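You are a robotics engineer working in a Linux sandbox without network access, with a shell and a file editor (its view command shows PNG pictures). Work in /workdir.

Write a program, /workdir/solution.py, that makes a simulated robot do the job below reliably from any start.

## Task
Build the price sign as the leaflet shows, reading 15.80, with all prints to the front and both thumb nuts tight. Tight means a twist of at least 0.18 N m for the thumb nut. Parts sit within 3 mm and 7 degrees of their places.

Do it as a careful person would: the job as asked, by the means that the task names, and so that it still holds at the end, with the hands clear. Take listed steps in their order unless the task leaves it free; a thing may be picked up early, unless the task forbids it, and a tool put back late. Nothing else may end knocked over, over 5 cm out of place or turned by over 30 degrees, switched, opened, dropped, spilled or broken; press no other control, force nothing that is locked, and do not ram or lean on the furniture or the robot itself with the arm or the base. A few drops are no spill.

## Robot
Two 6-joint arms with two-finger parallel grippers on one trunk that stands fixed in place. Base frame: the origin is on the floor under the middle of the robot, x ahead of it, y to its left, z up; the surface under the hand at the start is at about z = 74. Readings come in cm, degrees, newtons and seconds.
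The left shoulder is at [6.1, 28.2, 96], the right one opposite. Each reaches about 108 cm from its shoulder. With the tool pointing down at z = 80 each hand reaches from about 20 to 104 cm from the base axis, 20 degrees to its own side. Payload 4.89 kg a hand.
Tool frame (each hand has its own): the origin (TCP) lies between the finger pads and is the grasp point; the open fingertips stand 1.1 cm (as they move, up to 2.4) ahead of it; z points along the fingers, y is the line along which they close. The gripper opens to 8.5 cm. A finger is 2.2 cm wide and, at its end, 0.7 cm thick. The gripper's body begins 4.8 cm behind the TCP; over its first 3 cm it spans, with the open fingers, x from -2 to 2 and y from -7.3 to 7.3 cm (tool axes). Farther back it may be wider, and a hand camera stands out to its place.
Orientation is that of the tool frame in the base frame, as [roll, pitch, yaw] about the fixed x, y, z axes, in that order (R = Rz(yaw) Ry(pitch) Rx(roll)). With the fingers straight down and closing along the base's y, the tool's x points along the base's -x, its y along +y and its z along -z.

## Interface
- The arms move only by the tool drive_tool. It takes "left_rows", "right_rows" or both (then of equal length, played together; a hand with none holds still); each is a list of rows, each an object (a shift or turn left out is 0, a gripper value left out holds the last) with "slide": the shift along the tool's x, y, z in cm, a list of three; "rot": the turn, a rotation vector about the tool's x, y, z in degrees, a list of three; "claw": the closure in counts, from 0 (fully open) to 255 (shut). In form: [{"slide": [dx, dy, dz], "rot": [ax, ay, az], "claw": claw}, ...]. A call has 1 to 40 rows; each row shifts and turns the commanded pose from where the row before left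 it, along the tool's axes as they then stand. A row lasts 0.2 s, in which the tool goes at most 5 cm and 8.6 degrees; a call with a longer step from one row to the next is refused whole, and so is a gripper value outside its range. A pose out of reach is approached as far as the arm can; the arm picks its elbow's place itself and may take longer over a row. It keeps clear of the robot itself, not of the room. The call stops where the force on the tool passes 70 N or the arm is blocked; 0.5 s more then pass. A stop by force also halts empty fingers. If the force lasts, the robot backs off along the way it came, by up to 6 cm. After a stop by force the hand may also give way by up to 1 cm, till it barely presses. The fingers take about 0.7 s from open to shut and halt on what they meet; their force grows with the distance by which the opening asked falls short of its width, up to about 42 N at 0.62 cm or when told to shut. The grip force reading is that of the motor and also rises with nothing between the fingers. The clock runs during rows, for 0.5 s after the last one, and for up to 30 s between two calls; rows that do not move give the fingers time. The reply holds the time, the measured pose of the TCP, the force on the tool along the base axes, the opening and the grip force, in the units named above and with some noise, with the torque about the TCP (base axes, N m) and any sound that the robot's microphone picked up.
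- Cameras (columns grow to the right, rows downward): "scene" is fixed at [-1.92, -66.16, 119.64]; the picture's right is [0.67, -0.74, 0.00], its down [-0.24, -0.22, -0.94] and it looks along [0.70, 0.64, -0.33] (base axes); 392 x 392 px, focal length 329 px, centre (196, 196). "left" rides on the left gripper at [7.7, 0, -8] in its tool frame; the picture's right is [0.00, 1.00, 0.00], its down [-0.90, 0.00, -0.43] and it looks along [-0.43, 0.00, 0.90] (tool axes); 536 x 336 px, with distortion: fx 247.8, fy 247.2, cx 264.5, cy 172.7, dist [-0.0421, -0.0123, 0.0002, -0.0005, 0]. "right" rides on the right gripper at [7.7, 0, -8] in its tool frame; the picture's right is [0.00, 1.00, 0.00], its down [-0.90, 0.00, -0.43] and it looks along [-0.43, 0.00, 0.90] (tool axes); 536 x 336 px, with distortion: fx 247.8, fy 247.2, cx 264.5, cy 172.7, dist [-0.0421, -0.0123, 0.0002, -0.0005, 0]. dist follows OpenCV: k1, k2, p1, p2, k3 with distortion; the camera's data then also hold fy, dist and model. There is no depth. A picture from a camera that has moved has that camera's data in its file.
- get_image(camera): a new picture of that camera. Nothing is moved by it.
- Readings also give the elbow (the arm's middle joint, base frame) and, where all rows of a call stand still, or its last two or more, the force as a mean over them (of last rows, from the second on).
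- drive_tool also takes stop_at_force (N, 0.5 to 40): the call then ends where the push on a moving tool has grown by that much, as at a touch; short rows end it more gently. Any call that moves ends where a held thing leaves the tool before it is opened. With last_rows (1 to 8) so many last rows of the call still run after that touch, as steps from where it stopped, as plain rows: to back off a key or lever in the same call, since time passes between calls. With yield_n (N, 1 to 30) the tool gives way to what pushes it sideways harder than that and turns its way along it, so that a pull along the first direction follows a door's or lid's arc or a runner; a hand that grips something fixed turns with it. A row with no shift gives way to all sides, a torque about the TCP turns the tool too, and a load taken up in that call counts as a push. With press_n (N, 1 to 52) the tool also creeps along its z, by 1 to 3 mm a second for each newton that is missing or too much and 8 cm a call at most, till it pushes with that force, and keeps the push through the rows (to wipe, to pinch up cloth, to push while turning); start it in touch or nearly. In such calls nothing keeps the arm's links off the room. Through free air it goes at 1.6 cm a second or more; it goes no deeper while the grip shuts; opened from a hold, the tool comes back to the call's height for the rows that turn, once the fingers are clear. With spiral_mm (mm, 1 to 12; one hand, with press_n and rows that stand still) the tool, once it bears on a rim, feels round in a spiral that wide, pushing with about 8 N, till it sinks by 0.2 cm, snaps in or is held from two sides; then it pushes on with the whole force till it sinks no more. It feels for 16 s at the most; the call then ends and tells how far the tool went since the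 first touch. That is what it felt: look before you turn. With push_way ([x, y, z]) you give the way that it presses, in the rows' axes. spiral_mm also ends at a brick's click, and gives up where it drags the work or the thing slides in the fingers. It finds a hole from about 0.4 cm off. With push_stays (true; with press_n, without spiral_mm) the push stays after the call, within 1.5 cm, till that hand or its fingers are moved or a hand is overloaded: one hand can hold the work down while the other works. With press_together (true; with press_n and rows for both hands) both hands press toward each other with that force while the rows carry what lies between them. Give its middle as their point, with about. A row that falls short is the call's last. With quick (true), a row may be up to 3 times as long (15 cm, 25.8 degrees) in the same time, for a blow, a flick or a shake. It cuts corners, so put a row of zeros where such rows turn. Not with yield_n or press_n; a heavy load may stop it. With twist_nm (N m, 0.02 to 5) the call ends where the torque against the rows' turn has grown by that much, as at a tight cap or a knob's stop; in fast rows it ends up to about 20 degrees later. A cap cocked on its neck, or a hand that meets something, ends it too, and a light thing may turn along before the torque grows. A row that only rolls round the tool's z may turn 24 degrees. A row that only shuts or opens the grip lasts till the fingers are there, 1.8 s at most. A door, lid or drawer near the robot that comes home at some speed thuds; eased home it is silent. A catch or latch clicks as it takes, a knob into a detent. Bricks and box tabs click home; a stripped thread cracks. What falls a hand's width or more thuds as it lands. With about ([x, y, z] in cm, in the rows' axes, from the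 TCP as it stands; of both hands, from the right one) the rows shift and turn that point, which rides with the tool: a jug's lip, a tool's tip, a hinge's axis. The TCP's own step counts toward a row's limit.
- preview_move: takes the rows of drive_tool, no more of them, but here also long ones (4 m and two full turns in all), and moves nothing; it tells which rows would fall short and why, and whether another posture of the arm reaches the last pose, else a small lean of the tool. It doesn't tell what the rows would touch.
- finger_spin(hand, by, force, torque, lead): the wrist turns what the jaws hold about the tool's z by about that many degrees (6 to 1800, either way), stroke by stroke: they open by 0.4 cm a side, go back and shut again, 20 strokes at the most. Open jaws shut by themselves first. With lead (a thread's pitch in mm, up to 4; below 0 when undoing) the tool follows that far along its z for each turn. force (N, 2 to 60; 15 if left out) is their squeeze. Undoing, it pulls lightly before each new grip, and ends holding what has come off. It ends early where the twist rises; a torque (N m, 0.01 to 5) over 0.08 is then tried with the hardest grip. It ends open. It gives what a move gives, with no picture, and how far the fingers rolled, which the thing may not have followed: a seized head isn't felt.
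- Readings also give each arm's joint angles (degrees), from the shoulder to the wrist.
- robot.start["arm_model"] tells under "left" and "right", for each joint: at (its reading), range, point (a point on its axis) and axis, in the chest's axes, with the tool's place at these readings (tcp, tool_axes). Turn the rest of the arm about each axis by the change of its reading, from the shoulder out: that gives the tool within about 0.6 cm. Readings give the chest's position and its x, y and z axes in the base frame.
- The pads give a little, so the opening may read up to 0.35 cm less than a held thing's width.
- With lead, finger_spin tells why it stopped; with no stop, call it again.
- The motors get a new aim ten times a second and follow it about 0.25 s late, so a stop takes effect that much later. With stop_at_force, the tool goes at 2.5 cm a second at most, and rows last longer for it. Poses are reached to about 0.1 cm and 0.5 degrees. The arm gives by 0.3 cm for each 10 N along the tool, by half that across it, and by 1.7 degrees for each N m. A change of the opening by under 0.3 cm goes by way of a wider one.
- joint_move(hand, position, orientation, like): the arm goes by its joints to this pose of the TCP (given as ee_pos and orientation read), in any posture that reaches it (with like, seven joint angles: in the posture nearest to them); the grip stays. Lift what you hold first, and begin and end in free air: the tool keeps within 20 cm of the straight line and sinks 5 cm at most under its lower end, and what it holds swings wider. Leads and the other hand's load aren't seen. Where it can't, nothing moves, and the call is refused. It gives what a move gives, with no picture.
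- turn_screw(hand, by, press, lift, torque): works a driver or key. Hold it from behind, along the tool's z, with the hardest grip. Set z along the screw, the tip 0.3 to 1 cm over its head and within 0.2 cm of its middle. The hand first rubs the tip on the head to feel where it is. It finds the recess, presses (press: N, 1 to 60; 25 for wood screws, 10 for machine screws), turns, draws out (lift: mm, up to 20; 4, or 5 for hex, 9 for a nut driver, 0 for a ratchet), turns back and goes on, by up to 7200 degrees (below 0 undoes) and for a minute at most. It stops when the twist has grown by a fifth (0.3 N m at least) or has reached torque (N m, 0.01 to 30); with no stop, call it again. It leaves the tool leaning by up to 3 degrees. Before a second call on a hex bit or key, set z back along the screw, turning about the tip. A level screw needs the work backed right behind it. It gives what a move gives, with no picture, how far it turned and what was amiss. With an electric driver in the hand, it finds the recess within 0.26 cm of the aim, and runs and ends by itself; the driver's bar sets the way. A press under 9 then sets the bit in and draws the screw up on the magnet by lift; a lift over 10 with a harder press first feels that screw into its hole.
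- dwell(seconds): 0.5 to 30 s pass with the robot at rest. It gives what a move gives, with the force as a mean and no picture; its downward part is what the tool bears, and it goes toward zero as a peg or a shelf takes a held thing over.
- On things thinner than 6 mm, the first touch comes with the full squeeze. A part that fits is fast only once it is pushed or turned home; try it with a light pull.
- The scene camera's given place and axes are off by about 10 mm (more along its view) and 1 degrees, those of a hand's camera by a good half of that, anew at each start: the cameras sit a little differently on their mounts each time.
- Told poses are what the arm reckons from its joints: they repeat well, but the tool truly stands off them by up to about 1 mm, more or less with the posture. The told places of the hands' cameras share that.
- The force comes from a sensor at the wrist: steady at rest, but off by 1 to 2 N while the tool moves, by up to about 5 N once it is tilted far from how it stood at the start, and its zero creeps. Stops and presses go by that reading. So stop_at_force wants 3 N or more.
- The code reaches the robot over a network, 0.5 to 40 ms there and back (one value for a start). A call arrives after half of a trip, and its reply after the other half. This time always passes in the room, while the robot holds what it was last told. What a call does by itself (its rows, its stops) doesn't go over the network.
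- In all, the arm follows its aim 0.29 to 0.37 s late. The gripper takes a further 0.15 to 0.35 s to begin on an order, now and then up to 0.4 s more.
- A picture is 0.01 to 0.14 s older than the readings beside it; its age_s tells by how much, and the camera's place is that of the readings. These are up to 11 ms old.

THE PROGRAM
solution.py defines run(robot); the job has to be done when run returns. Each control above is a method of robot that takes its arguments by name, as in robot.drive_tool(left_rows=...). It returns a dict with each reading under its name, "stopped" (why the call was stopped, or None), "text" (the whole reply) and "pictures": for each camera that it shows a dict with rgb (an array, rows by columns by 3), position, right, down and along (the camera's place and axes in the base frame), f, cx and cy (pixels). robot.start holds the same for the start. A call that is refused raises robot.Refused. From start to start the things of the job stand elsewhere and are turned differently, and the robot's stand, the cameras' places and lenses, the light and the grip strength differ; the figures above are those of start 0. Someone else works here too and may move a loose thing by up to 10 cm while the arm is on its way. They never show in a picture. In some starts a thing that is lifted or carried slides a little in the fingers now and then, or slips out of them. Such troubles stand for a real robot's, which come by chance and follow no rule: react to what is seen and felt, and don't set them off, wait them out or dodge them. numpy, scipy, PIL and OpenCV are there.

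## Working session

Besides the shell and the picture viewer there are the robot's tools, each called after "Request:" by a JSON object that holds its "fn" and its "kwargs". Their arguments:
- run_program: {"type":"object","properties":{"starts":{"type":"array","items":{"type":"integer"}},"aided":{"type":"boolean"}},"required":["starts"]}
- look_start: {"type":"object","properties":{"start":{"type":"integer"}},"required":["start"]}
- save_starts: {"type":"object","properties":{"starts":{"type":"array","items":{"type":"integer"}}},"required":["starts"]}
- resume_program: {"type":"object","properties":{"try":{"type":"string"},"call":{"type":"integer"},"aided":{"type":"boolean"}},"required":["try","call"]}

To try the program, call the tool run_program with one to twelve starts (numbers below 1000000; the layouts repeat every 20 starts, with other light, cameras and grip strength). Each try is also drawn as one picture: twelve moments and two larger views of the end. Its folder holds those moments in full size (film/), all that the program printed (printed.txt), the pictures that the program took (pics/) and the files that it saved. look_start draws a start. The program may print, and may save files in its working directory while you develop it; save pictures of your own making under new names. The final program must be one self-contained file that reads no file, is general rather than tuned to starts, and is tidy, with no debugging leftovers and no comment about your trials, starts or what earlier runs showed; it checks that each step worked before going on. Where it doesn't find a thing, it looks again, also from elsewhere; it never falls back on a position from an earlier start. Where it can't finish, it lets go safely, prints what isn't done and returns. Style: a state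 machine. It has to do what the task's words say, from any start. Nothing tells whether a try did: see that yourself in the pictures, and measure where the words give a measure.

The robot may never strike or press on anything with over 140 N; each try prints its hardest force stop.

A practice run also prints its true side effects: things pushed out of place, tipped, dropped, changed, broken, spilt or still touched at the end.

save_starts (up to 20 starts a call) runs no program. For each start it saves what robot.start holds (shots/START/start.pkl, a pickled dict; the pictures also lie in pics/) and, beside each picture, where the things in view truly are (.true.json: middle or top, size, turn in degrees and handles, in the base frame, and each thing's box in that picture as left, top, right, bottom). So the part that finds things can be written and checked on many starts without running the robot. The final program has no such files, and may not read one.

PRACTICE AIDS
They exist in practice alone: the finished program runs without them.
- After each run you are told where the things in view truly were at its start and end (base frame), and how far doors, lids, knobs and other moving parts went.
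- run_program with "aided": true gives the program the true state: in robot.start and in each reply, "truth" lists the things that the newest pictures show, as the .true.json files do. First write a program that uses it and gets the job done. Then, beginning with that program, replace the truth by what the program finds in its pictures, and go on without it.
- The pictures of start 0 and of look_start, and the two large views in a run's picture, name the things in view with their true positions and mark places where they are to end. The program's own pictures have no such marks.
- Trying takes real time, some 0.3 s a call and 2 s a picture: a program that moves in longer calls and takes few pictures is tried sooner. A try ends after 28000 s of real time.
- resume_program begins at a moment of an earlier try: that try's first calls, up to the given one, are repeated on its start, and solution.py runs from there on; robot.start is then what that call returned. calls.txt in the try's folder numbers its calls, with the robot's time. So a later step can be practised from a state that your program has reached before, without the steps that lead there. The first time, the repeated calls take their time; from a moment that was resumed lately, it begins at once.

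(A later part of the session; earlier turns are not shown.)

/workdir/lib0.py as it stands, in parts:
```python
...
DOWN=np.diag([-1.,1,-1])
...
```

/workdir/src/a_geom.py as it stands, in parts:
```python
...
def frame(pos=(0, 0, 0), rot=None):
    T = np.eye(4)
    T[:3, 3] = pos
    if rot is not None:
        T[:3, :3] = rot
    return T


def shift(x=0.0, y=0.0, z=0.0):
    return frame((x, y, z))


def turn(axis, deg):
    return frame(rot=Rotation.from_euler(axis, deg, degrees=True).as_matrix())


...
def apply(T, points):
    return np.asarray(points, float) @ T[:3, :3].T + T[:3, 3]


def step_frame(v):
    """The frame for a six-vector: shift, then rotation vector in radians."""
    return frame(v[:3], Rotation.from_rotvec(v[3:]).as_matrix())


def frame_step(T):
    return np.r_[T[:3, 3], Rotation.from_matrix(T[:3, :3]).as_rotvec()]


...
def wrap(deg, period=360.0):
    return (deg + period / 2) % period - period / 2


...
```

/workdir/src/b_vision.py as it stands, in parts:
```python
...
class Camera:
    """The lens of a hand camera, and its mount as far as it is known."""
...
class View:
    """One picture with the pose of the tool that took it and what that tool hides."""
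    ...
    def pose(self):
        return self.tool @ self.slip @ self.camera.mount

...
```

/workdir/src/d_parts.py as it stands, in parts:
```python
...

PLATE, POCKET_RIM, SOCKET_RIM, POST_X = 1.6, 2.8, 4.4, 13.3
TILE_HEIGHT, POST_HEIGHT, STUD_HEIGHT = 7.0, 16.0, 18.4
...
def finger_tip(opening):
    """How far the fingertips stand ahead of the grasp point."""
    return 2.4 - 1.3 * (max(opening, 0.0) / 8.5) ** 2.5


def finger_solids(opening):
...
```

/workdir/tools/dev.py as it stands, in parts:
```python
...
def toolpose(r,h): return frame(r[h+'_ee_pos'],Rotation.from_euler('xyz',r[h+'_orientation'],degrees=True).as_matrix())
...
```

```bash
cd /workdir
cat > src/e_arm.py <<'E'


# ---------------------------------------------------------------- arms

class Trouble(Exception):
    """A step did not go as planned."""


def say(*words):
    print(*words, flush=True)


class Chain:
    """The joints of one arm."""

    def __init__(self, model, chest):
        self.used = [k for k, axis in enumerate(model['axis']) if any(axis)]
        self.rest, self.range = (np.array(model[key], float)[self.used] for key in ('at', 'range'))
        self.points = apply(chest, np.array(model['point'])[self.used])
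        self.axes = np.array(model['axis'], float)[self.used] @ chest[:3, :3].T
        self.axes /= np.linalg.norm(self.axes, axis=1, keepdims=True)
        self.tool = chest @ frame(model['tcp'], Rotation.from_matrix(np.array(model['tool_axes']).T).as_matrix())
        self.range[:, 0] += 3
        self.range[:, 1] -= 3
        self.range[2, 0] += 9

    def forward(self, joints):
        turns = Rotation.from_rotvec(self.axes * np.radians(joints - self.rest)[:, None]).as_matrix()
        R, t = np.eye(3), np.zeros(3)
        points, axes = np.empty((6, 3)), np.empty((6, 3))
        for k in range(6):
            points[k], axes[k] = R @ self.points[k] + t, R @ self.axes[k]
            R = R @ turns[k]
            t = points[k] - R @ self.points[k]
        return frame(t, R) @ self.tool, points, axes

    def solve(self, goal, joints):
        """The joints next to the given ones that reach the goal, and their places; None if there are none."""
        for _ in range(25):
            T, points, axes = self.forward(joints)
            error = np.r_[goal[:3, 3] - T[:3, 3], 20 * cv2.Rodrigues(goal[:3, :3] @ T[:3, :3].T)[0].ravel()]
            if np.abs(error).max() < 0.05:
                inside = (joints > self.range[:, 0]).all() and (joints < self.range[:, 1]).all()
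                return (joints, points) if inside else None
            J = np.r_[np.cross(axes, T[:3, 3] - points).T, 20 * axes.T]
            step = np.degrees(np.linalg.solve(J.T @ J + 0.5 * np.eye(6), J.T @ error))
            joints = joints + step * min(1.0, 25 / np.abs(step).max())
        return None


def hand_balls(opening):
    """The hand, its camera and its wrist as balls (x, y, z, radius) in the tool frame."""
    tip, y = finger_tip(opening), opening / 2
    half = [(x, y + 0.35, tip - z, 0.38) for x in (-0.75, 0.75) for z in (0.38, 1.2, 2.1, 3.0)]
    half += [(0, y + 0.6, tip - z, 0.85) for z in (1.6, 2.8)]
    half += [(x, y + 1.1, tip - 4.4, 1.1) for x in (-1, 1)]
    half += [(0, min(y + 2.8, 5.8), tip - 5.8, 1.6), (0, 5.2, -7.8, 2.0), (0, 2.8, -6.9, 2.0)]
    balls = half + [(x, -y, z, r) for x, y, z, r in half]
    balls += [(0, 0, -z, 4.1) for z in (11.7, 14.5, 17.5, 20.5)]
    return np.array(balls + [(0, 0, -6.9, 2.0), (8.1, 0, -9.0, 2.4), (5, 0, -11, 1.6)])


def bounds(solids):
    """The lowest and the highest corner of a box round the solids."""
    signs = np.array([(x, y, z) for x in (-1, 1) for y in (-1, 1) for z in (-1, 1)])
    corners = np.vstack([apply(s.pose, signs * s.half) for s in solids])
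    return corners.min(0), corners.max(0)


def body_balls(body):
    low, high = bounds(body.solids)
    grid = np.meshgrid(*(np.linspace(a + 0.15, b - 0.15, max(2, int((b - a) / 1.2) + 1)) for a, b in zip(low, high)))
    points = apply(body.pose, np.stack(grid, -1).reshape(-1, 3))
    return np.c_[points, np.full(len(points), 0.15)]


class Obstacles:
    """Boxes to keep clear of, and the table."""

    def __init__(self, bodies, floor):
        boxes = [(b.pose, *bounds(b.solids)) for b in bodies]
        frames = np.array([inv(T @ frame((low + high) / 2)) for T, low, high in boxes]).reshape(-1, 4, 4)
        self.turns, self.shifts = frames[:, :3, :3].transpose(0, 2, 1), frames[:, None, :3, 3]
        self.halves = np.array([(high - low) / 2 for _, low, high in boxes]).reshape(-1, 1, 3)
        self.floor = floor

    def clearance(self, balls):
        outside = np.abs(balls[:, :3] @ self.turns + self.shifts) - self.halves
        distance = np.linalg.norm(np.maximum(outside, 0), axis=2) + np.minimum(outside.max(2), 0)
        return (distance.min(0, initial=99.0) - balls[:, 3]).min()

    def height(self, balls):
        return (balls[:, 2] - balls[:, 3]).min() - self.floor


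def between(A, B, count):
    """count poses from A to B, without A."""
    spin = Rotation.from_matrix(A[:3, :3].T @ B[:3, :3]).as_rotvec()
    return [frame(A[:3, 3] + (B[:3, 3] - A[:3, 3]) * k / count,
                  A[:3, :3] @ Rotation.from_rotvec(spin * k / count).as_matrix()) for k in range(1, count + 1)]


def line(A, B, stride=3.5, swing=8.0):
    distance, angle = gap(A, B)
    return between(A, B, max(1, int(np.ceil(max(distance / stride, angle / swing) - 1e-6))))


def heading(T):
    """The turn of a hand about the vertical; 0 has its camera toward the robot."""
    return float(np.degrees(np.arctan2(-T[0, 1], T[1, 1])))


def sweep(A, B, about):
    """Poses from A to B on a straight line, turning by the given angle about the vertical."""
    lean = frame(rot=(turn('z', -about) @ B)[:3, :3], pos=B[:3, 3])
    distance, angle = gap(A, lean)
    count = max(1, int(np.ceil(max(distance / 3.5, (angle + abs(about)) / 8.0))))
    return [frame(T[:3, 3], turn('z', about * (k + 1) / count)[:3, :3] @ T[:3, :3])
            for k, T in enumerate(between(A, lean, count))]


class Arm:
    """One arm with its hand and camera."""

    def __init__(self, robot, side):
        self.robot, self.side = robot, side
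        start = robot.start
        self.chain = Chain(start['arm_model'][side], frame(start['chest position'], np.array(start['chest axes']).T))
        self.read(start)
        self.aim = self.pose
        self.load = None
        self.floor = TABLE_HEIGHT
        picture = robot.get_image(camera=side)['pictures'][side]
        axes = Rotation.from_matrix(np.column_stack([picture[k] for k in ('right', 'down', 'along')])).as_matrix()
        self.camera = Camera(picture, inv(self.pose) @ frame(picture['position'], axes))

    def read(self, reply):
        def value(name):
            return np.array(reply[f'{self.side}_{name}'], float)

        self.pose = frame(value('ee_pos'), Rotation.from_euler('xyz', value('orientation'), degrees=True).as_matrix())
        self.opening, self.squeeze = float(value('opening')), float(value('gripper_force'))
        self.force, self.torque = value('ft_force'), value('torque')
        self.joints = value('joint angles')[self.chain.used]
        self.stopped, self.text = reply['stopped'], reply['text']

    def look(self):
        rgb = self.robot.get_image(camera=self.side)['pictures'][self.side]['rgb']
        return View(self.camera, rgb, self.pose, finger_solids(self.opening))

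    def drive(self, rows, **options):
        self.read(self.robot.drive_tool(**{f'{self.side}_rows': rows}, **options))
        if self.stopped:
            self.aim = self.pose

    def follow(self, path, **options):
        """Go through the poses, one a row. False if something stopped the arm."""
        for first in range(0, len(path), 40):
            rows = []
            for T in path[first:first + 40]:
                step = frame_step(inv(self.aim) @ T)
                rows.append({'slide': step[:3].tolist(), 'rot': np.degrees(step[3:]).tolist()})
                self.aim = T
            self.drive(rows, **options)
            if self.stopped:
                return False
            distance, angle = gap(self.aim, self.pose)
            if distance > 1.0 or angle > 3.0:
                self.aim, self.stopped = self.pose, 'the arm fell short'
                return False
        return True

    def slide(self, goal, stride=3.5, **options):
        return self.follow(line(self.aim, goal, stride), **options)

    def feel(self, goal, force=6.0, stride=0.1):
        """Creep to the goal. False if the hand met something on the way."""
        return self.slide(goal, stride, stop_at_force=force)

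    def rest(self):
        self.drive([{}, {}, {}])

    def settle(self, goal, point=(0, 0, 0), within=0.03):
        """Work against the joints' friction till the point (tool frame) is at its goal, seen from above."""
        for attempt in range(8):
            miss = apply(goal, point) - apply(self.pose, point)
            spin = Rotation.from_matrix(goal[:3, :3] @ self.pose[:3, :3].T).as_rotvec()
            square = np.degrees(np.abs(spin)).max() < 0.25 + 0.03 * attempt
            if square and np.hypot(*miss[:2]) < within * (1 + 0.1 * attempt) and abs(miss[2]) < 0.12:
                break
            gain = 1.0 if np.linalg.norm(miss) > 0.15 else 0.7
            centre = frame(apply(self.aim, point))
            nudge = step_frame(np.r_[gain * miss, (0.0 if square else gain) * spin])
            if not self.slide(centre @ nudge @ inv(centre) @ self.aim, 1.0):
                raise Trouble(f'the {self.side} arm was stopped: {self.stopped}')

    def open(self, width=8.5):
        self.drive([{'claw': int(np.clip(round((8.53 - width) / 0.0334), 0, 255))}])

    def shut(self):
        self.drive([{'claw': 255}])

    def balls(self, T, joint_places, opening=None, load=None):
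        balls = hand_balls(self.opening if opening is None else opening)
        if load is not None:
            balls = np.vstack([balls, load])
        elbow, wrist, cross = joint_places[2:5]
        links = [(*(wrist + (elbow - wrist) * k / 5), 4.8) for k in range(4)]
        links += [(*p, 4.8) for p in (cross, (cross + wrist) / 2, apply(T, (0, 0, -24.2)))]
        return np.vstack([np.c_[apply(T, balls[:, :3]), balls[:, 3]], links])

    def reach(self, goal):
        """The joints and their places at the goal; None if it is out of reach."""
        joints = self.joints.copy()
        bearing = np.degrees(np.arctan2(*(goal[:2, 3] - self.chain.points[0, :2])[::-1]))
        pan = bearing * self.chain.axes[0, 2]
        roll = wrap(pan - heading(goal) * self.chain.axes[0, 2])
        joints[[0, 1, 2, 3, 4, 5]] = pan, 15, 90, 105, 90, np.clip(roll, -150, 150)
        for extra in (0, -360, 360):
            found = self.chain.solve(goal, joints + [0, 0, 0, 0, 0, extra])
            if found is not None or abs(roll) < 130:
                break
        return found

    def room(self, path, obstacles, joints, enough=-99.0, opening=None):
        """The least clearance along the path, and the joints at its end; (-99, None) if it can't be followed."""
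        load = None if self.load is None else body_balls(self.load)
        least = 99.0
        for T in path:
            found = self.chain.solve(T, joints)
            if found is None:
                return -99.0, None
            joints = found[0]
            balls = self.balls(T, found[1], opening, load)
            least = min(least, obstacles.clearance(balls), obstacles.height(balls) + 1.0)
            if least < enough:
                break
        return least, joints

    def route(self, goal, obstacles):
        """A path to the goal: up, across (round things, if need be) and down. None if there is none."""
        there = self.reach(goal)
        if there is None:
            return None
        start = self.aim
        about = wrap(heading(goal) - heading(start))
        wanted = ((there[0][0] - self.joints[0]) - (there[0][5] - self.joints[5])) * self.chain.axes[0, 2]
        about += 360 * round((wanted - about) / 360)
        first = min(1.2, self.room([start], obstacles, self.joints)[0] - 0.15)
        last = min(1.2, self.room([goal], obstacles, there[0])[0] - 0.15)
        if last < 0:
            return None
        span = goal[:2, 3] - start[:2, 3]
        aside = np.array([-span[1], span[0]]) / max(np.linalg.norm(span), 1e-6)
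        level = max(start[2, 3], goal[2, 3])
        options = sorted(((rise, bow) for rise in (0, 2, 4, 7, 10, 14, 19, 25, 31) for bow in (0, -7, 7, -14, 14)),
                         key=lambda option: option[0] + 1.5 * abs(option[1]))
        for rise, bow in options:
            z = level + rise
            high, over = shift(z=z - start[2, 3]) @ start, shift(z=z - goal[2, 3]) @ goal
            across = sweep(high, over, about)
            if bow:
                middle = shift(*(aside * bow)) @ across[(len(across) - 1) // 2]
                part = about * ((len(across) - 1) // 2 + 1) / len(across)
                across = sweep(high, middle, part) + sweep(middle, over, about - part)
            legs = [(line(start, high), first), (across, 1.2), (line(over, goal), last)]
            joints, path, previous = self.joints, [], start
            for leg, enough in legs:
                fine = [T for A, B in zip([previous] + leg, leg) for T in line(A, B, 1.8, 8.5)]
                least, joints = self.room(fine, obstacles, joints, enough)
                if least < enough:
                    break
                if gap(previous, leg[-1]) > (1e-3, 1e-3):
                    path += leg + [leg[-1]]
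                previous = leg[-1]
            else:
                return path or [goal]
        return None

    def travel(self, goal, obstacles):
        path = self.route(goal, obstacles)
        if path is None:
            raise Trouble(f'the {self.side} arm has no free way to {np.round(goal[:3, 3], 1)}')
        if not self.follow(path):
            raise Trouble(f'the {self.side} arm was stopped: {self.stopped}')

    def facing(self, target, yaw, distance, lean=0.0, above=8.0):
        """The tool pose from which the camera sees the target at that distance, a little above the picture's middle."""
        R = turn('z', yaw) @ turn('y', lean) @ DOWN
        ray = np.array([0, -np.sin(np.radians(above)), np.cos(np.radians(above))])
        return frame(np.asarray(target) - apply(R @ self.camera.mount, ray * distance), R[:3, :3])
E
sed -i 's/^PLATE, POCKET_RIM/TABLE_HEIGHT = 74.0\nPLATE, POCKET_RIM/' src/d_parts.py
cat > tools/t6.py <<'E'
exec(open('/workdir/tools/dev.py').read())
class R:
    start=pickle.load(open('shots/12/start.pkl','rb'))
    def get_image(s,camera): return s.start
L=pickle.load(open('runs/005_start12/log.pkl','rb'))
arms={h:Arm(R(),h) for h in('left','right')}
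for name,h,r,p in L[::4]:
    a=arms[h]; q=np.array(r[h+'_joint angles'])[a.chain.used]; T=toolpose(r,h)
    t=time.time(); f=a.reach(T)
    print(name,h,np.round(gap(a.chain.forward(q)[0],T),2),round(heading(T)),q,None if f is None else np.round(f[0]-q,1),round(time.time()-t,3))
E
python3 tools/t6.py
```

```text
post0 right [0.01 0.06] -37 [-20.   -1.8 116.5 100.3  85.4  16.4] [ 0.  -0.   0.  -0.   0.   0.1] 0.001
post4 right [0.07 0.11] 3 [-12.8 -12.8 122.  109.2  89.8 -15.6] [-0.   0.1 -0.   0.   0.   0.1] 0.001
post8 right [0.05 0.11] -117 [-19.3 -20.1 128.4 108.4  90.2  97.6] [ 0.1  0.  -0.   0.   0.  -0. ] 0.001
nut2 right [0.01 0.  ] 60 [ 23.9  10.2 132.8 143.3  89.9 -35.8] [ 0. -0.  0.  0.  0.  0.] 0.001
board2 right [0.07 0.1 ] 5 [ 18.7  20.2 122.6 172.1  97.2  11.9] [ 0.1  0.1 -0.  -0.1  0.   0.1] 0.001
board6 right [0.06 0.12] 95 [ 17.9  25.3  97.  122.2  90.2 -77.2] [ 0.1 -0.   0.   0.1 -0.  -0. ] 0.001
rail3 right [0.04 0.07] 0 [17.2 61.8 43.6 95.9 87.1 17.1] [ 0.   0.  -0.   0.   0.   0.1] 0.001
rail7 right [0.07 0.13] 90 [ 12.9  43.6  76.5 120.1  89.9 -77.2] [ 0.1  0.  -0.  -0.1  0.1  0. ] 0.001
rack0 left [0.07 0.07] 14 [ -9.1   6.6 115.7 112.2  89.3   4.7] [-0.   0.  -0.1 -0.1  0.1  0. ] 0.001
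rack4 left [0.05 0.12] 59 [-10.1  -2.7 126.9 124.4  90.2  49. ] [-0.  -0.   0.   0.1  0.1 -0. ] 0.001
far1 left [0.05 0.11] -5 [  4.5  14.6 119.7 154.4  89.8  -0.5] [-0.   0.   0.1  0.2  0.   0. ] 0.001
star2 left [0.08 0.12] 27 [ 10.7  35.4  88.4 139.7 102.1  35.7] [-0.  -0.   0.   0.1  0.   0. ] 0.001
```

```bash
cd /workdir; ls -la . src tools runs; wc -l src/*.py tools/*.py
```

```text
.:
total 48
drwxr-xr-x  9 agent agent 4096 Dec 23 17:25 .
drwxr-xr-x 22 root  root  4096 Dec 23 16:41 ..
-rw-r--r--  1 agent agent 2365 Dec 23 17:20 lib0.py
drwxr-xr-x  2 agent agent 4096 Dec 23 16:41 pics
drwxr-xr-x  7 agent agent 4096 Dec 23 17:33 runs
drwxr-xr-x 22 agent agent 4096 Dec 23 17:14 shots
-rw-r--r--  1 agent agent 3595 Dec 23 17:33 solution.py
drwxr-xr-x  2 agent agent 4096 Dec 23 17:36 src
drwxr-xr-x  3 agent agent 4096 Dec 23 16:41 start0
drwxr-xr-x  2 agent agent 4096 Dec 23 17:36 tools
drwxr-xr-x  2 agent agent 4096 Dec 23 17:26 v

runs:
total 28
drwxr-xr-x 7 agent agent 4096 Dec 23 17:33 .
drwxr-xr-x 9 agent agent 4096 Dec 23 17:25 ..
drwxr-xr-x 4 agent agent 4096 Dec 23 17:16 002_start0
drwxr-xr-x 4 agent agent 4096 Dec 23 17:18 003_start0
drwxr-xr-x 4 agent agent 4096 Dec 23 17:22 004_start12
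drwxr-xr-x 4 agent agent 4096 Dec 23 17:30 005_start12
drwxr-xr-x 4 agent agent 4096 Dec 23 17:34 006_start12

src:
total 52
drwxr-xr-x 2 agent agent  4096 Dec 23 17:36 .
drwxr-xr-x 9 agent agent  4096 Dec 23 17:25 ..
-rw-r--r-- 1 agent agent  1502 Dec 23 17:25 a_geom.py
-rw-r--r-- 1 agent agent  6812 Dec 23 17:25 b_vision.py
-rw-r--r-- 1 agent agent  8727 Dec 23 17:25 c_fit.py
-rw-r--r-- 1 agent agent  3733 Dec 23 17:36 d_parts.py
-rw-r--r-- 1 agent agent 13773 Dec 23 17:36 e_arm.py

tools:
total 48
drwxr-xr-x 2 agent agent 4096 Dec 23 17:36 .
drwxr-xr-x 9 agent agent 4096 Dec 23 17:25 ..
-rw-r--r-- 1 agent agent 6572 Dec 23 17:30 dev.py
-rw-r--r-- 1 agent agent  620 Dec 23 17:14 mont.py
-rw-r--r-- 1 agent agent 2042 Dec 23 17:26 t1.py
-rw-r--r-- 1 agent agent 2440 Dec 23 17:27 t2.py
-rw-r--r-- 1 agent agent 1124 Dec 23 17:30 t3.py
-rw-r--r-- 1 agent agent 3882 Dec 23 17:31 t4.py
-rw-r--r-- 1 agent agent 1544 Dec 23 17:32 t5.py
-rw-r--r-- 1 agent agent  530 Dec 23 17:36 t6.py
-rw-r--r-- 1 agent agent  430 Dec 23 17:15 truth.py
   68 src/a_geom.py
  164 src/b_vision.py
  166 src/c_fit.py
   86 src/d_parts.py
  291 src/e_arm.py
  106 tools/dev.py
   12 tools/mont.py
   30 tools/t1.py
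   33 tools/t2.py
   13 tools/t3.py
   40 tools/t4.py
   28 tools/t5.py
   10 tools/t6.py
    8 tools/truth.py
 1055 total
```

```bash
cd /workdir; cat src/a_geom.py src/b_vision.py
```

```text
import numpy as np
import cv2
from scipy.spatial.transform import Rotation


# ---------------------------------------------------------------- frames (cm, degrees)

def frame(pos=(0, 0, 0), rot=None):
    T = np.eye(4)
    T[:3, 3] = pos
    if rot is not None:
        T[:3, :3] = rot
    return T


def shift(x=0.0, y=0.0, z=0.0):
    return frame((x, y, z))


def turn(axis, deg):
    return frame(rot=Rotation.from_euler(axis, deg, degrees=True).as_matrix())


def planar(x, y, z, yaw):
    return shift(x, y, z) @ turn('z', yaw)


def inv(T):
    R = T[:3, :3].T
    return frame(-R @ T[:3, 3], R)


def apply(T, points):
    return np.asarray(points, float) @ T[:3, :3].T + T[:3, 3]


def step_frame(v):
    """The frame for a six-vector: shift, then rotation vector in radians."""
    return frame(v[:3], Rotation.from_rotvec(v[3:]).as_matrix())


def frame_step(T):
    return np.r_[T[:3, 3], Rotation.from_matrix(T[:3, :3]).as_rotvec()]


def yaw_of(T):
    return float(np.degrees(np.arctan2(T[1, 0], T[0, 0])))


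def tilt_of(T):
    return float(np.degrees(np.arccos(np.clip(T[2, 2], -1, 1))))


def wrap(deg, period=360.0):
    return (deg + period / 2) % period - period / 2


def gap(A, B):
    """Distance and angle between two frames."""
    v = frame_step(inv(A) @ B)
    return float(np.linalg.norm(v[:3])), float(np.degrees(np.linalg.norm(v[3:])))


def spread(x, y, z, rx, ry, rz):
    return np.r_[x, y, z, np.radians([rx, ry, rz])]


DOWN = frame(rot=np.diag([-1.0, 1.0, -1.0]))


# ---------------------------------------------------------------- shapes and pictures

COLOURS = {
    'table': (150, 143, 130), 'orange': (205, 100, 25), 'black': (52, 54, 58),
    'yellow': (175, 165, 30), 'red': (170, 30, 30), 'white': (195, 195, 195),
    'wood': (145, 115, 72), 'teal': (25, 70, 70), 'steel': (175, 180, 192),
    'pad': (100, 102, 110), 'rubber': (42, 40, 38), 'hole': (20, 14, 10), 'unknown': (0, 0, 0),
}
MATERIALS = list(COLOURS)
PALETTE = np.array([COLOURS[m] for m in MATERIALS], float)
TABLE, UNKNOWN = MATERIALS.index('table'), MATERIALS.index('unknown')


class Solid:
    """A box, or a cylinder about its z, in the frame of a part."""

    def __init__(self, material, pose, half, is_round=False):
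        self.material, self.pose = MATERIALS.index(material), pose
        self.half, self.is_round = np.asarray(half, float), is_round


def box(material, xs, ys, zs, pose=np.eye(4)):
    ends = np.sort(np.array([xs, ys, zs], float), axis=1)
    return Solid(material, pose @ frame(ends.mean(1)), (ends[:, 1] - ends[:, 0]) / 2)


def rod(material, x, y, radius, zs):
    return Solid(material, shift(x, y, np.mean(zs)), (radius, radius, abs(zs[1] - zs[0]) / 2), True)


def both(size, middle=0.0):
    return middle - size / 2, middle + size / 2


def outline(solid, eye, spacing):
    """Points along the edges of a solid, and their directions, in the solid's own frame."""
    h, points, ways = solid.half, [], []

    def along(length):
        n = max(1, int(2 * length / spacing))
        return ((np.arange(n) + 0.5) / n * 2 - 1) * length

    if solid.is_round:
        n = max(12, int(2 * np.pi * h[0] / spacing))
        a = np.arange(n) * 2 * np.pi / n
        for z in (-h[2], h[2]):
            points.append(np.c_[h[0] * np.cos(a), h[0] * np.sin(a), np.full(n, z)])
            ways.append(np.c_[-np.sin(a), np.cos(a), np.zeros(n)])
        reach = np.hypot(eye[0], eye[1])
        if reach > h[0] and h[2] > 0.1:
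            for side in (-1, 1):
                b = np.arctan2(eye[1], eye[0]) + side * np.arccos(h[0] / reach)
                z = along(h[2])
                points.append(np.c_[np.tile([h[0] * np.cos(b), h[0] * np.sin(b)], (len(z), 1)), z])
                ways.append(np.tile([0.0, 0.0, 1.0], (len(z), 1)))
    else:
        for k in range(3):
            i, j = (k + 1) % 3, (k + 2) % 3
            t = along(h[k])
            for si in (-1, 1):
                for sj in (-1, 1):
                    if h[k] > 0.08 and (si * eye[i] > h[i] or sj * eye[j] > h[j]):
                        p = np.empty((len(t), 3))
                        p[:, k], p[:, i], p[:, j] = t, si * h[i], sj * h[j]
                        points.append(p)
                        ways.append(np.tile(np.eye(3)[k], (len(t), 1)))
    if not points:
        return np.empty((0, 3)), np.empty((0, 3))
    return np.vstack(points), np.vstack(ways)


def cast(eye, rays, placed):
    """For each ray the depth, material and face normal of the first of the (pose, solid) pairs met."""
    depth = np.full(len(rays), np.inf)
    material = np.full(len(rays), TABLE)
    normal = np.tile([0.0, 0.0, 1.0], (len(rays), 1))
    lengths = (rays ** 2).sum(1)
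    for pose, solid in placed:
        T, h = pose @ solid.pose, solid.half
        to = T[:3, 3] - eye
        near = np.flatnonzero(to @ to - (rays @ to) ** 2 / lengths <= h @ h)
        if not len(near):
            continue
        o, d = -to @ T[:3, :3], rays[near] @ T[:3, :3]
        d[np.abs(d) < 1e-9] = 1e-9
        enter, leave = (-np.sign(d) * h - o) / d, (np.sign(d) * h - o) / d
        if solid.is_round:
            a, b = (d[:, :2] ** 2).sum(1), d[:, :2] @ o[:2]
            disc = b * b - a * (o[:2] @ o[:2] - h[0] ** 2)
            root = np.sqrt(np.maximum(disc, 0))
            enter[:, 0] = enter[:, 1] = np.where(disc > 0, (-b - root) / a, np.inf)
            leave[:, 0] = leave[:, 1] = (-b + root) / a
        t, axis = enter.max(1), enter.argmax(1)
        hit = (t < leave.min(1)) & (t > 0) & (t < depth[near])
        axis, rows = axis[hit], near[hit]
        depth[rows], material[rows] = t[hit], solid.material
        normal[rows] = -np.sign(d[hit, axis])[:, None] * T[:3, :3].T[axis]
    return depth, material, normal


class Camera:
    """The lens of a hand camera, and its mount as far as it is known."""

    def __init__(self, picture, mount):
        self.focal = np.array([picture['f'], picture.get('fy', picture['f'])], float)
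        self.centre = np.array([picture['cx'], picture['cy']], float) - 0.5
        self.dist = np.array(picture.get('dist', np.zeros(5)), float)
        self.size = np.array(picture['rgb'].shape[1::-1])
        self.mount = mount

    def bend(self, p):
        k1, k2, p1, p2, k3 = self.dist
        x, y = p[..., 0], p[..., 1]
        r2 = np.minimum(x * x + y * y, 2.5)
        gain = 1 + r2 * (k1 + r2 * (k2 + r2 * k3))
        return np.stack([x * gain + 2 * p1 * x * y + p2 * (r2 + 2 * x * x),
                         y * gain + p1 * (r2 + 2 * y * y) + 2 * p2 * x * y], -1)

    def pixels(self, points):
        z = np.maximum(points[..., 2:], 1e-3)
        return np.clip(self.bend(points[..., :2] / z), -50, 50) * self.focal + self.centre

    def rays(self, pixels):
        seen = (np.asarray(pixels, float) - self.centre) / self.focal
        p = seen.copy()
        for _ in range(8):
            p += seen - self.bend(p)
        return np.concatenate([p, np.ones_like(p[..., :1])], -1)

    def inside(self, pixels, margin=0.0):
        return ((pixels >= margin) & (pixels <= self.size - 1 - margin)).all(-1)


class View:
    """One picture with the pose of the tool that took it and what that tool hides."""

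    def __init__(self, camera, rgb, tool, fingers):
        self.camera, self.tool, self.fingers = camera, tool, fingers
        self.rgb = np.asarray(rgb, np.float32)
        self.slip = np.eye(4)

    @property
    def pose(self):
        return self.tool @ self.slip @ self.camera.mount

    def pixels(self, points):
        return self.camera.pixels(apply(inv(self.pose), points))

    def rays(self, pixels):
        return self.camera.rays(pixels) @ self.pose[:3, :3].T

    def on_level(self, pixels, z):
        eye, rays = self.pose[:3, 3], self.rays(pixels)
        return eye + rays * ((z - eye[2]) / np.minimum(rays[..., 2:], -1e-3))

    def sample(self, pixels, image=None):
        image = self.rgb if image is None else image
        flat = np.asarray(pixels, np.float32).reshape(-1, 2)
        grid = np.zeros((len(flat) // 1024 + 1, 1024, 2), np.float32)
        grid.reshape(-1, 2)[:len(flat)] = flat
        out = cv2.remap(image, grid, None, cv2.INTER_LINEAR, borderMode=cv2.BORDER_REPLICATE)
        return out.reshape((-1,) + image.shape[2:])[:len(flat)].reshape(np.shape(pixels)[:-1] + image.shape[2:])
```

```bash
cd /workdir; cat src/c_fit.py src/d_parts.py
```

```text
# ---------------------------------------------------------------- fitting shapes to edges

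class Body:
    """A rigid thing: its solids and its pose, in the room or (when held) in the tool."""

    def __init__(self, solids, pose, held=False):
        self.solids, self.pose, self.held = solids, pose, held

    def place(self, view):
        return view.tool @ view.slip @ self.pose if self.held else self.pose


class Edges:
    """The edges that a body should show in a view, and where the picture has them."""

    def __init__(self, view, body, others, spacing=4.0, clear=2.2):
        self.view, self.body = view, body
        pose, eye = body.place(view), view.pose[:3, 3]
        points, ways, owner = [np.empty((0, 3))], [np.empty((0, 3))], [np.empty(0, int)]
        for k, solid in enumerate(body.solids):
            if solid.material != UNKNOWN:
                local = apply(inv(pose @ solid.pose), eye)
                p, w = outline(solid, local, spacing * np.linalg.norm(local) / view.camera.focal[0])
                points.append(apply(solid.pose, p))
                ways.append(w @ solid.pose[:3, :3].T)
                owner.append(np.full(len(p), k))
        self.points, self.ways, self.owner = np.vstack(points), np.vstack(ways), np.concatenate(owner)
        self.contrast = np.zeros((len(self.points), 3))
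        self.sides = np.zeros((len(self.points), 2), int)
        at, across = self.project()
        depth = apply(inv(view.pose) @ pose, self.points)[:, 2]
        keep = view.camera.inside(at, 4) & (depth > 2)
        self.select(keep)
        at, across, depth = at[keep], across[keep], depth[keep]
        placed = [(b.place(view), s) for b in [body] + list(others) for s in b.solids]
        placed += [(view.tool @ view.slip, s) for s in view.fingers]
        probes = at[:, None] + across[:, None] * np.array([-clear, -0.1, 0.1, clear])[:, None]
        far, material, normal = cast(eye, view.rays(probes.reshape(-1, 2)), placed)
        far, material, normal = far.reshape(-1, 4), material.reshape(-1, 4), normal.reshape(-1, 4, 3)
        self.sides = material[:, 1:3]
        self.contrast = edge_contrast(material[:, 1], normal[:, 1], material[:, 2], normal[:, 2])
        plain = [(material[:, i] == material[:, j]) & ((normal[:, i] * normal[:, j]).sum(1) > 0.9)
                 for i, j in ((0, 1), (2, 3))]
        visible = np.abs(far[:, 1:3].min(1) - depth) < 0.1
        self.select(plain[0] & plain[1] & visible & (material != UNKNOWN).all(1) & self.contrast.any(1))
        self.found = np.zeros((len(self.points), 2))
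        self.across = np.zeros((len(self.points), 2))
        self.strength = np.zeros(len(self.points))

    def select(self, keep):
        for name in ('points', 'ways', 'owner', 'contrast', 'sides'):
            setattr(self, name, getattr(self, name)[keep])

    def project(self):
        T = inv(self.view.pose) @ self.body.place(self.view)
        at = self.view.camera.pixels(apply(T, self.points))
        way = self.view.camera.pixels(apply(T, self.points + 0.01 * self.ways)) - at
        way /= np.linalg.norm(way, axis=1, keepdims=True) + 1e-12
        return at, np.c_[-way[:, 1], way[:, 0]]

    def search(self, reach):
        """Look across each edge, reach pixels either way, for the step in colour."""
        if not len(self.points):
            return
        at, self.across = self.project()
        way = np.c_[self.across[:, 1], -self.across[:, 0]]
        t = np.arange(-reach - 1.5, reach + 1.6, 0.5)
        line = at[:, None] + t[:, None] * self.across[:, None]
        rgb = sum(self.view.sample(line + s * way[:, None]) for s in (-1.2, 0.0, 1.2)) / 3
        level = np.einsum('ntc,nc->nt', rgb, self.contrast)
        slope = level[:, 4:] + level[:, 3:-1] - level[:, 1:-3] - level[:, :-4]
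        t = t[2:-2]
        peaks = (slope[:, 1:-1] >= slope[:, :-2]) & (slope[:, 1:-1] > slope[:, 2:])
        score = np.where(peaks, slope[:, 1:-1], 0) / (1 + (t[1:-1] / reach) ** 2)
        k, n = score.argmax(1) + 1, np.arange(len(at))
        a, b, c = slope[n, k - 1], slope[n, k], slope[n, k + 1]
        offset = t[k] + 0.25 * np.clip((a - c) / np.minimum(a - 2 * b + c, -1e-6), -1, 1)
        self.found = at + offset[:, None] * self.across
        self.strength = np.where(score.max(1) > 0, np.clip((b - 6) / 24, 0, 1), 0)

    def misses(self):
        T = inv(self.view.pose) @ self.body.place(self.view)
        return ((self.view.camera.pixels(apply(T, self.points)) - self.found) * self.across).sum(1)

    def slopes(self, G):
        """How the misses change as the edges take a step in the frame G (given in the camera's frame)."""
        X = apply(inv(self.view.pose) @ self.body.place(self.view), self.points)
        camera = self.view.camera
        g = np.stack([((camera.pixels(X + 1e-3 * e) - camera.pixels(X)) * self.across).sum(1) * 1e3
                      for e in np.eye(3)], 1) @ G[:3, :3]
        return np.c_[g, np.cross(apply(inv(G), X), g)]


def edge_contrast(first, first_normal, second, second_normal):
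    """The unit colour direction that rises from the first face to the second (zero: no useful edge)."""
    def colour(material, normal):
        return PALETTE[material] * np.where(normal[:, 2:] > 0.7, 1.0, 0.65)

    a, b = colour(first, first_normal), colour(second, second_normal)
    step = b - a
    ground = PALETTE[TABLE] / np.linalg.norm(PALETTE[TABLE])
    hue = step - (step @ ground)[:, None] * ground
    shadow_proof = ((first == TABLE) | (second == TABLE)) & (np.linalg.norm(hue, axis=1) > 22)
    step = np.where(shadow_proof[:, None], hue, step)
    size = np.linalg.norm(step, axis=1, keepdims=True)
    return np.where(size > 22, step / np.maximum(size, 1e-6), 0.0)


class Fit:
    """Least squares on edges. free maps each body to the spread allowed about its present pose;
    mount and slip do the same for the cameras' mounts and for the told pose of each view."""

    def __init__(self, views, free, others=(), mount=None, slip=None, reaches=(6, 3, 2), spacing=4.0):
        self.unknowns = [(body, 'pose', s) for body, s in free.items()]
        if mount is not None:
            self.unknowns += [(c, 'mount', mount) for c in {id(v.camera): v.camera for v in views}.values()]
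        if slip is not None:
            self.unknowns += [(v, 'slip', slip) for v in views]
        self.priors = [getattr(thing, name) for thing, name, _ in self.unknowns]
        self.edges, self.covariance = [], None
        for reach in reaches:
            self.edges = [Edges(v, b, [o for o in list(free) + list(others) if o is not b], spacing)
                          for v in views for b in free]
            for e in self.edges:
                e.search(reach)
            for scale in (0.6, 0.35, 0.25):
                self.improve(max(0.35, reach * scale))

    def improve(self, scale):
        n = 6 * len(self.unknowns)
        H, g = np.zeros((n, n)), np.zeros(n)
        for k, (thing, name, allowed) in enumerate(self.unknowns):
            rows = np.arange(6 * k, 6 * k + 6)
            H[rows, rows] = 1 / allowed ** 2
            g[rows] = frame_step(inv(self.priors[k]) @ getattr(thing, name)) / allowed ** 2
        for e in self.edges:
            if not len(e.points):
                continue
            miss, J = e.misses(), np.zeros((len(e.points), n))
            for k, (thing, _, _) in enumerate(self.unknowns):
                if thing is e.body:
                    J[:, 6 * k:6 * k + 6] = e.slopes(inv(e.view.pose) @ e.body.place(e.view))
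                elif thing is e.view.camera:
                    J[:, 6 * k:6 * k + 6] = -e.slopes(np.eye(4))
                elif thing is e.view and not e.body.held:
                    J[:, 6 * k:6 * k + 6] = -e.slopes(inv(e.view.camera.mount))
            weight = e.strength / (1 + (miss / scale) ** 2) ** 2 / 0.6 ** 2
            H += J.T @ (J * weight[:, None])
            g += J.T @ (miss * weight)
        self.covariance = np.linalg.inv(H)
        step = -self.covariance @ g
        for k, (thing, name, _) in enumerate(self.unknowns):
            setattr(thing, name, getattr(thing, name) @ step_frame(step[6 * k:6 * k + 6]))

    def support(self, body, view=None):
        """How many of the body's edge points are confirmed, and what share of the expected ones that is."""
        good = [(np.abs(e.misses()) < 0.8) & (e.strength > 0.15) for e in self.edges
                if e.body is body and view in (None, e.view)]
        good = np.concatenate(good)
        return int(good.sum()), float(good.mean()) if len(good) else 0.0

    def doubt(self, body):
        k = [thing for thing, _, _ in self.unknowns].index(body)
        return np.sqrt(np.diag(self.covariance)[6 * k:6 * k + 6])


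# ---------------------------------------------------------------- the kit
# Every part has its origin in the middle of its foot, x along the sign in the way of reading,
# y to the back and z up. A post's groove lies on its +x side.

TABLE_HEIGHT = 74.0
PLATE, POCKET_RIM, SOCKET_RIM, POST_X = 1.6, 2.8, 4.4, 13.3
TILE_HEIGHT, POST_HEIGHT, STUD_HEIGHT = 7.0, 16.0, 18.4
RACK_FLOOR, RACK_RIM = 0.8, 2.0
RACK_SLOTS = (-9.9, -3.3, 3.3, 9.9)
POCKETS = {'1': -9.87, '5': -5.77, '.': -2.57, '8': 0.63, '0': 4.73, 'unit': 9.23}
TILE_WIDTHS = {'.': 1.6, 'unit': 4.2}


def base_solids():
    solids = [box('orange', both(30.28), both(8.9), (0.35, 1.46)),
              box('white', both(10.05), both(1.25, -3.4), (1.63, 1.65)),
              box('black', both(23.4), both(1.48), (PLATE, 2.73)),
              box('unknown', both(23.8), both(0.8), (2.6, 2.74))]
    for x in (-POST_X, POST_X):
        solids += [box('black', both(2.87, x), both(2.87), (PLATE, 4.35)),
                   box('unknown', both(2.2, x), both(2.2), (4.2, 4.36))]
    return solids


def tile_solids(name):
    width = TILE_WIDTHS.get(name, 3.4)
    solids = [box('red' if name == 'unit' else 'yellow', both(width - 0.04), both(0.79), (0.02, 6.97))]
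    return solids + [box('unknown', both(width - 0.9), (-0.41, -0.39), (1.3, 6.3))]


def post_solids():
    return [box('steel', (-1, 0.4), both(2), (0, 15.97)), box('steel', (0.4, 1), both(2), (0, 7)),
            box('steel', (0.4, 1), (-1, -0.53), (7, 15.97)), box('steel', (0.4, 1), (0.53, 1), (7, 15.97)),
            box('unknown', (0.4, 0.98), both(1.06), (7, 15.4)), rod('unknown', 0, 0, 0.33, (15.97, STUD_HEIGHT))]


def bar_solids():
    return [box('black', both(24.36), both(1.78), (0.06, 1.34)), box('black', both(25.55), both(0.37), (0.1, 1.35))]


def board_solids():
    return [box('white', both(25.55), both(0.41), (0, 7.18)), box('teal', both(24.3), (-0.215, -0.2), (0.25, 6.98)),
            box('unknown', both(23), (-0.225, -0.2), (0.8, 6.3))]


def rail_solids():
    return [box('orange', both(29.17), both(2.39), (0.04, 1.18)), box('black', both(3.08), both(1.07), (1.18, 2.57)),
            box('unknown', both(2.4), both(0.5), (2.5, 2.58))] + \
           [rod('hole', x, 0, 0.36, (1.17, 1.19)) for x in (-POST_X, POST_X)]


def nut_solids():
    return [rod('black', 0, 0, 1.28, (0.6, 1.52)), rod('black', 0, 0, 0.93, (0, 0.6)),
            rod('hole', 0, 0, 0.3, (1.58, 1.6))]


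def star_solids():
    return [box('red', both(5.03), both(0.38), both(5.03), shift(z=5.2) @ turn('y', 45 + 30 * k)) for k in range(3)] + \
           [box('red', both(2.37), both(0.38), (0, 3)), box('unknown', both(4.4), (-0.2, -0.18), (4, 6.4))]


def rack_solids(length, slot):
    return [box('wood', both(length - 0.05), (s * slot / 2, s * 2.2), (0.6, 1.95)) for s in (-1, 1)] + \
           [box('unknown', both(length - 0.1), both(4.3), (0, 0.6))]


def post_holder_solids():
    return [box('wood', both(11.97), both(5.98), (0, 0.74))] + \
           [box('wood', both(3.7, x), both(3.7), (0.74, 2.97)) for x in (-3.5, 3.5)]


def finger_tip(opening):
    """How far the fingertips stand ahead of the grasp point."""
    return 2.4 - 1.3 * (max(opening, 0.0) / 8.5) ** 2.5


def finger_solids(opening):
    tip, y, solids = finger_tip(opening), opening / 2, []
    for s in (-1, 1):
        solids += [box('unknown', both(2.3), (s * (y - 0.03), s * (y + 0.78)), (tip - 4, tip + 0.05)),
                   box('unknown', both(1.9), (s * (y + 0.7), s * (y + 1.5)), (tip - 5, tip - 0.7)),
                   box('unknown', both(4.2), (s * (y + 0.1), s * (y + 2.4)), (-9, tip - 3.2)),
                   box('unknown', both(3.2), (s * y, s * max(y + 5.0, 6.6)), (-9, tip - 3.7))]
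    return solids
```

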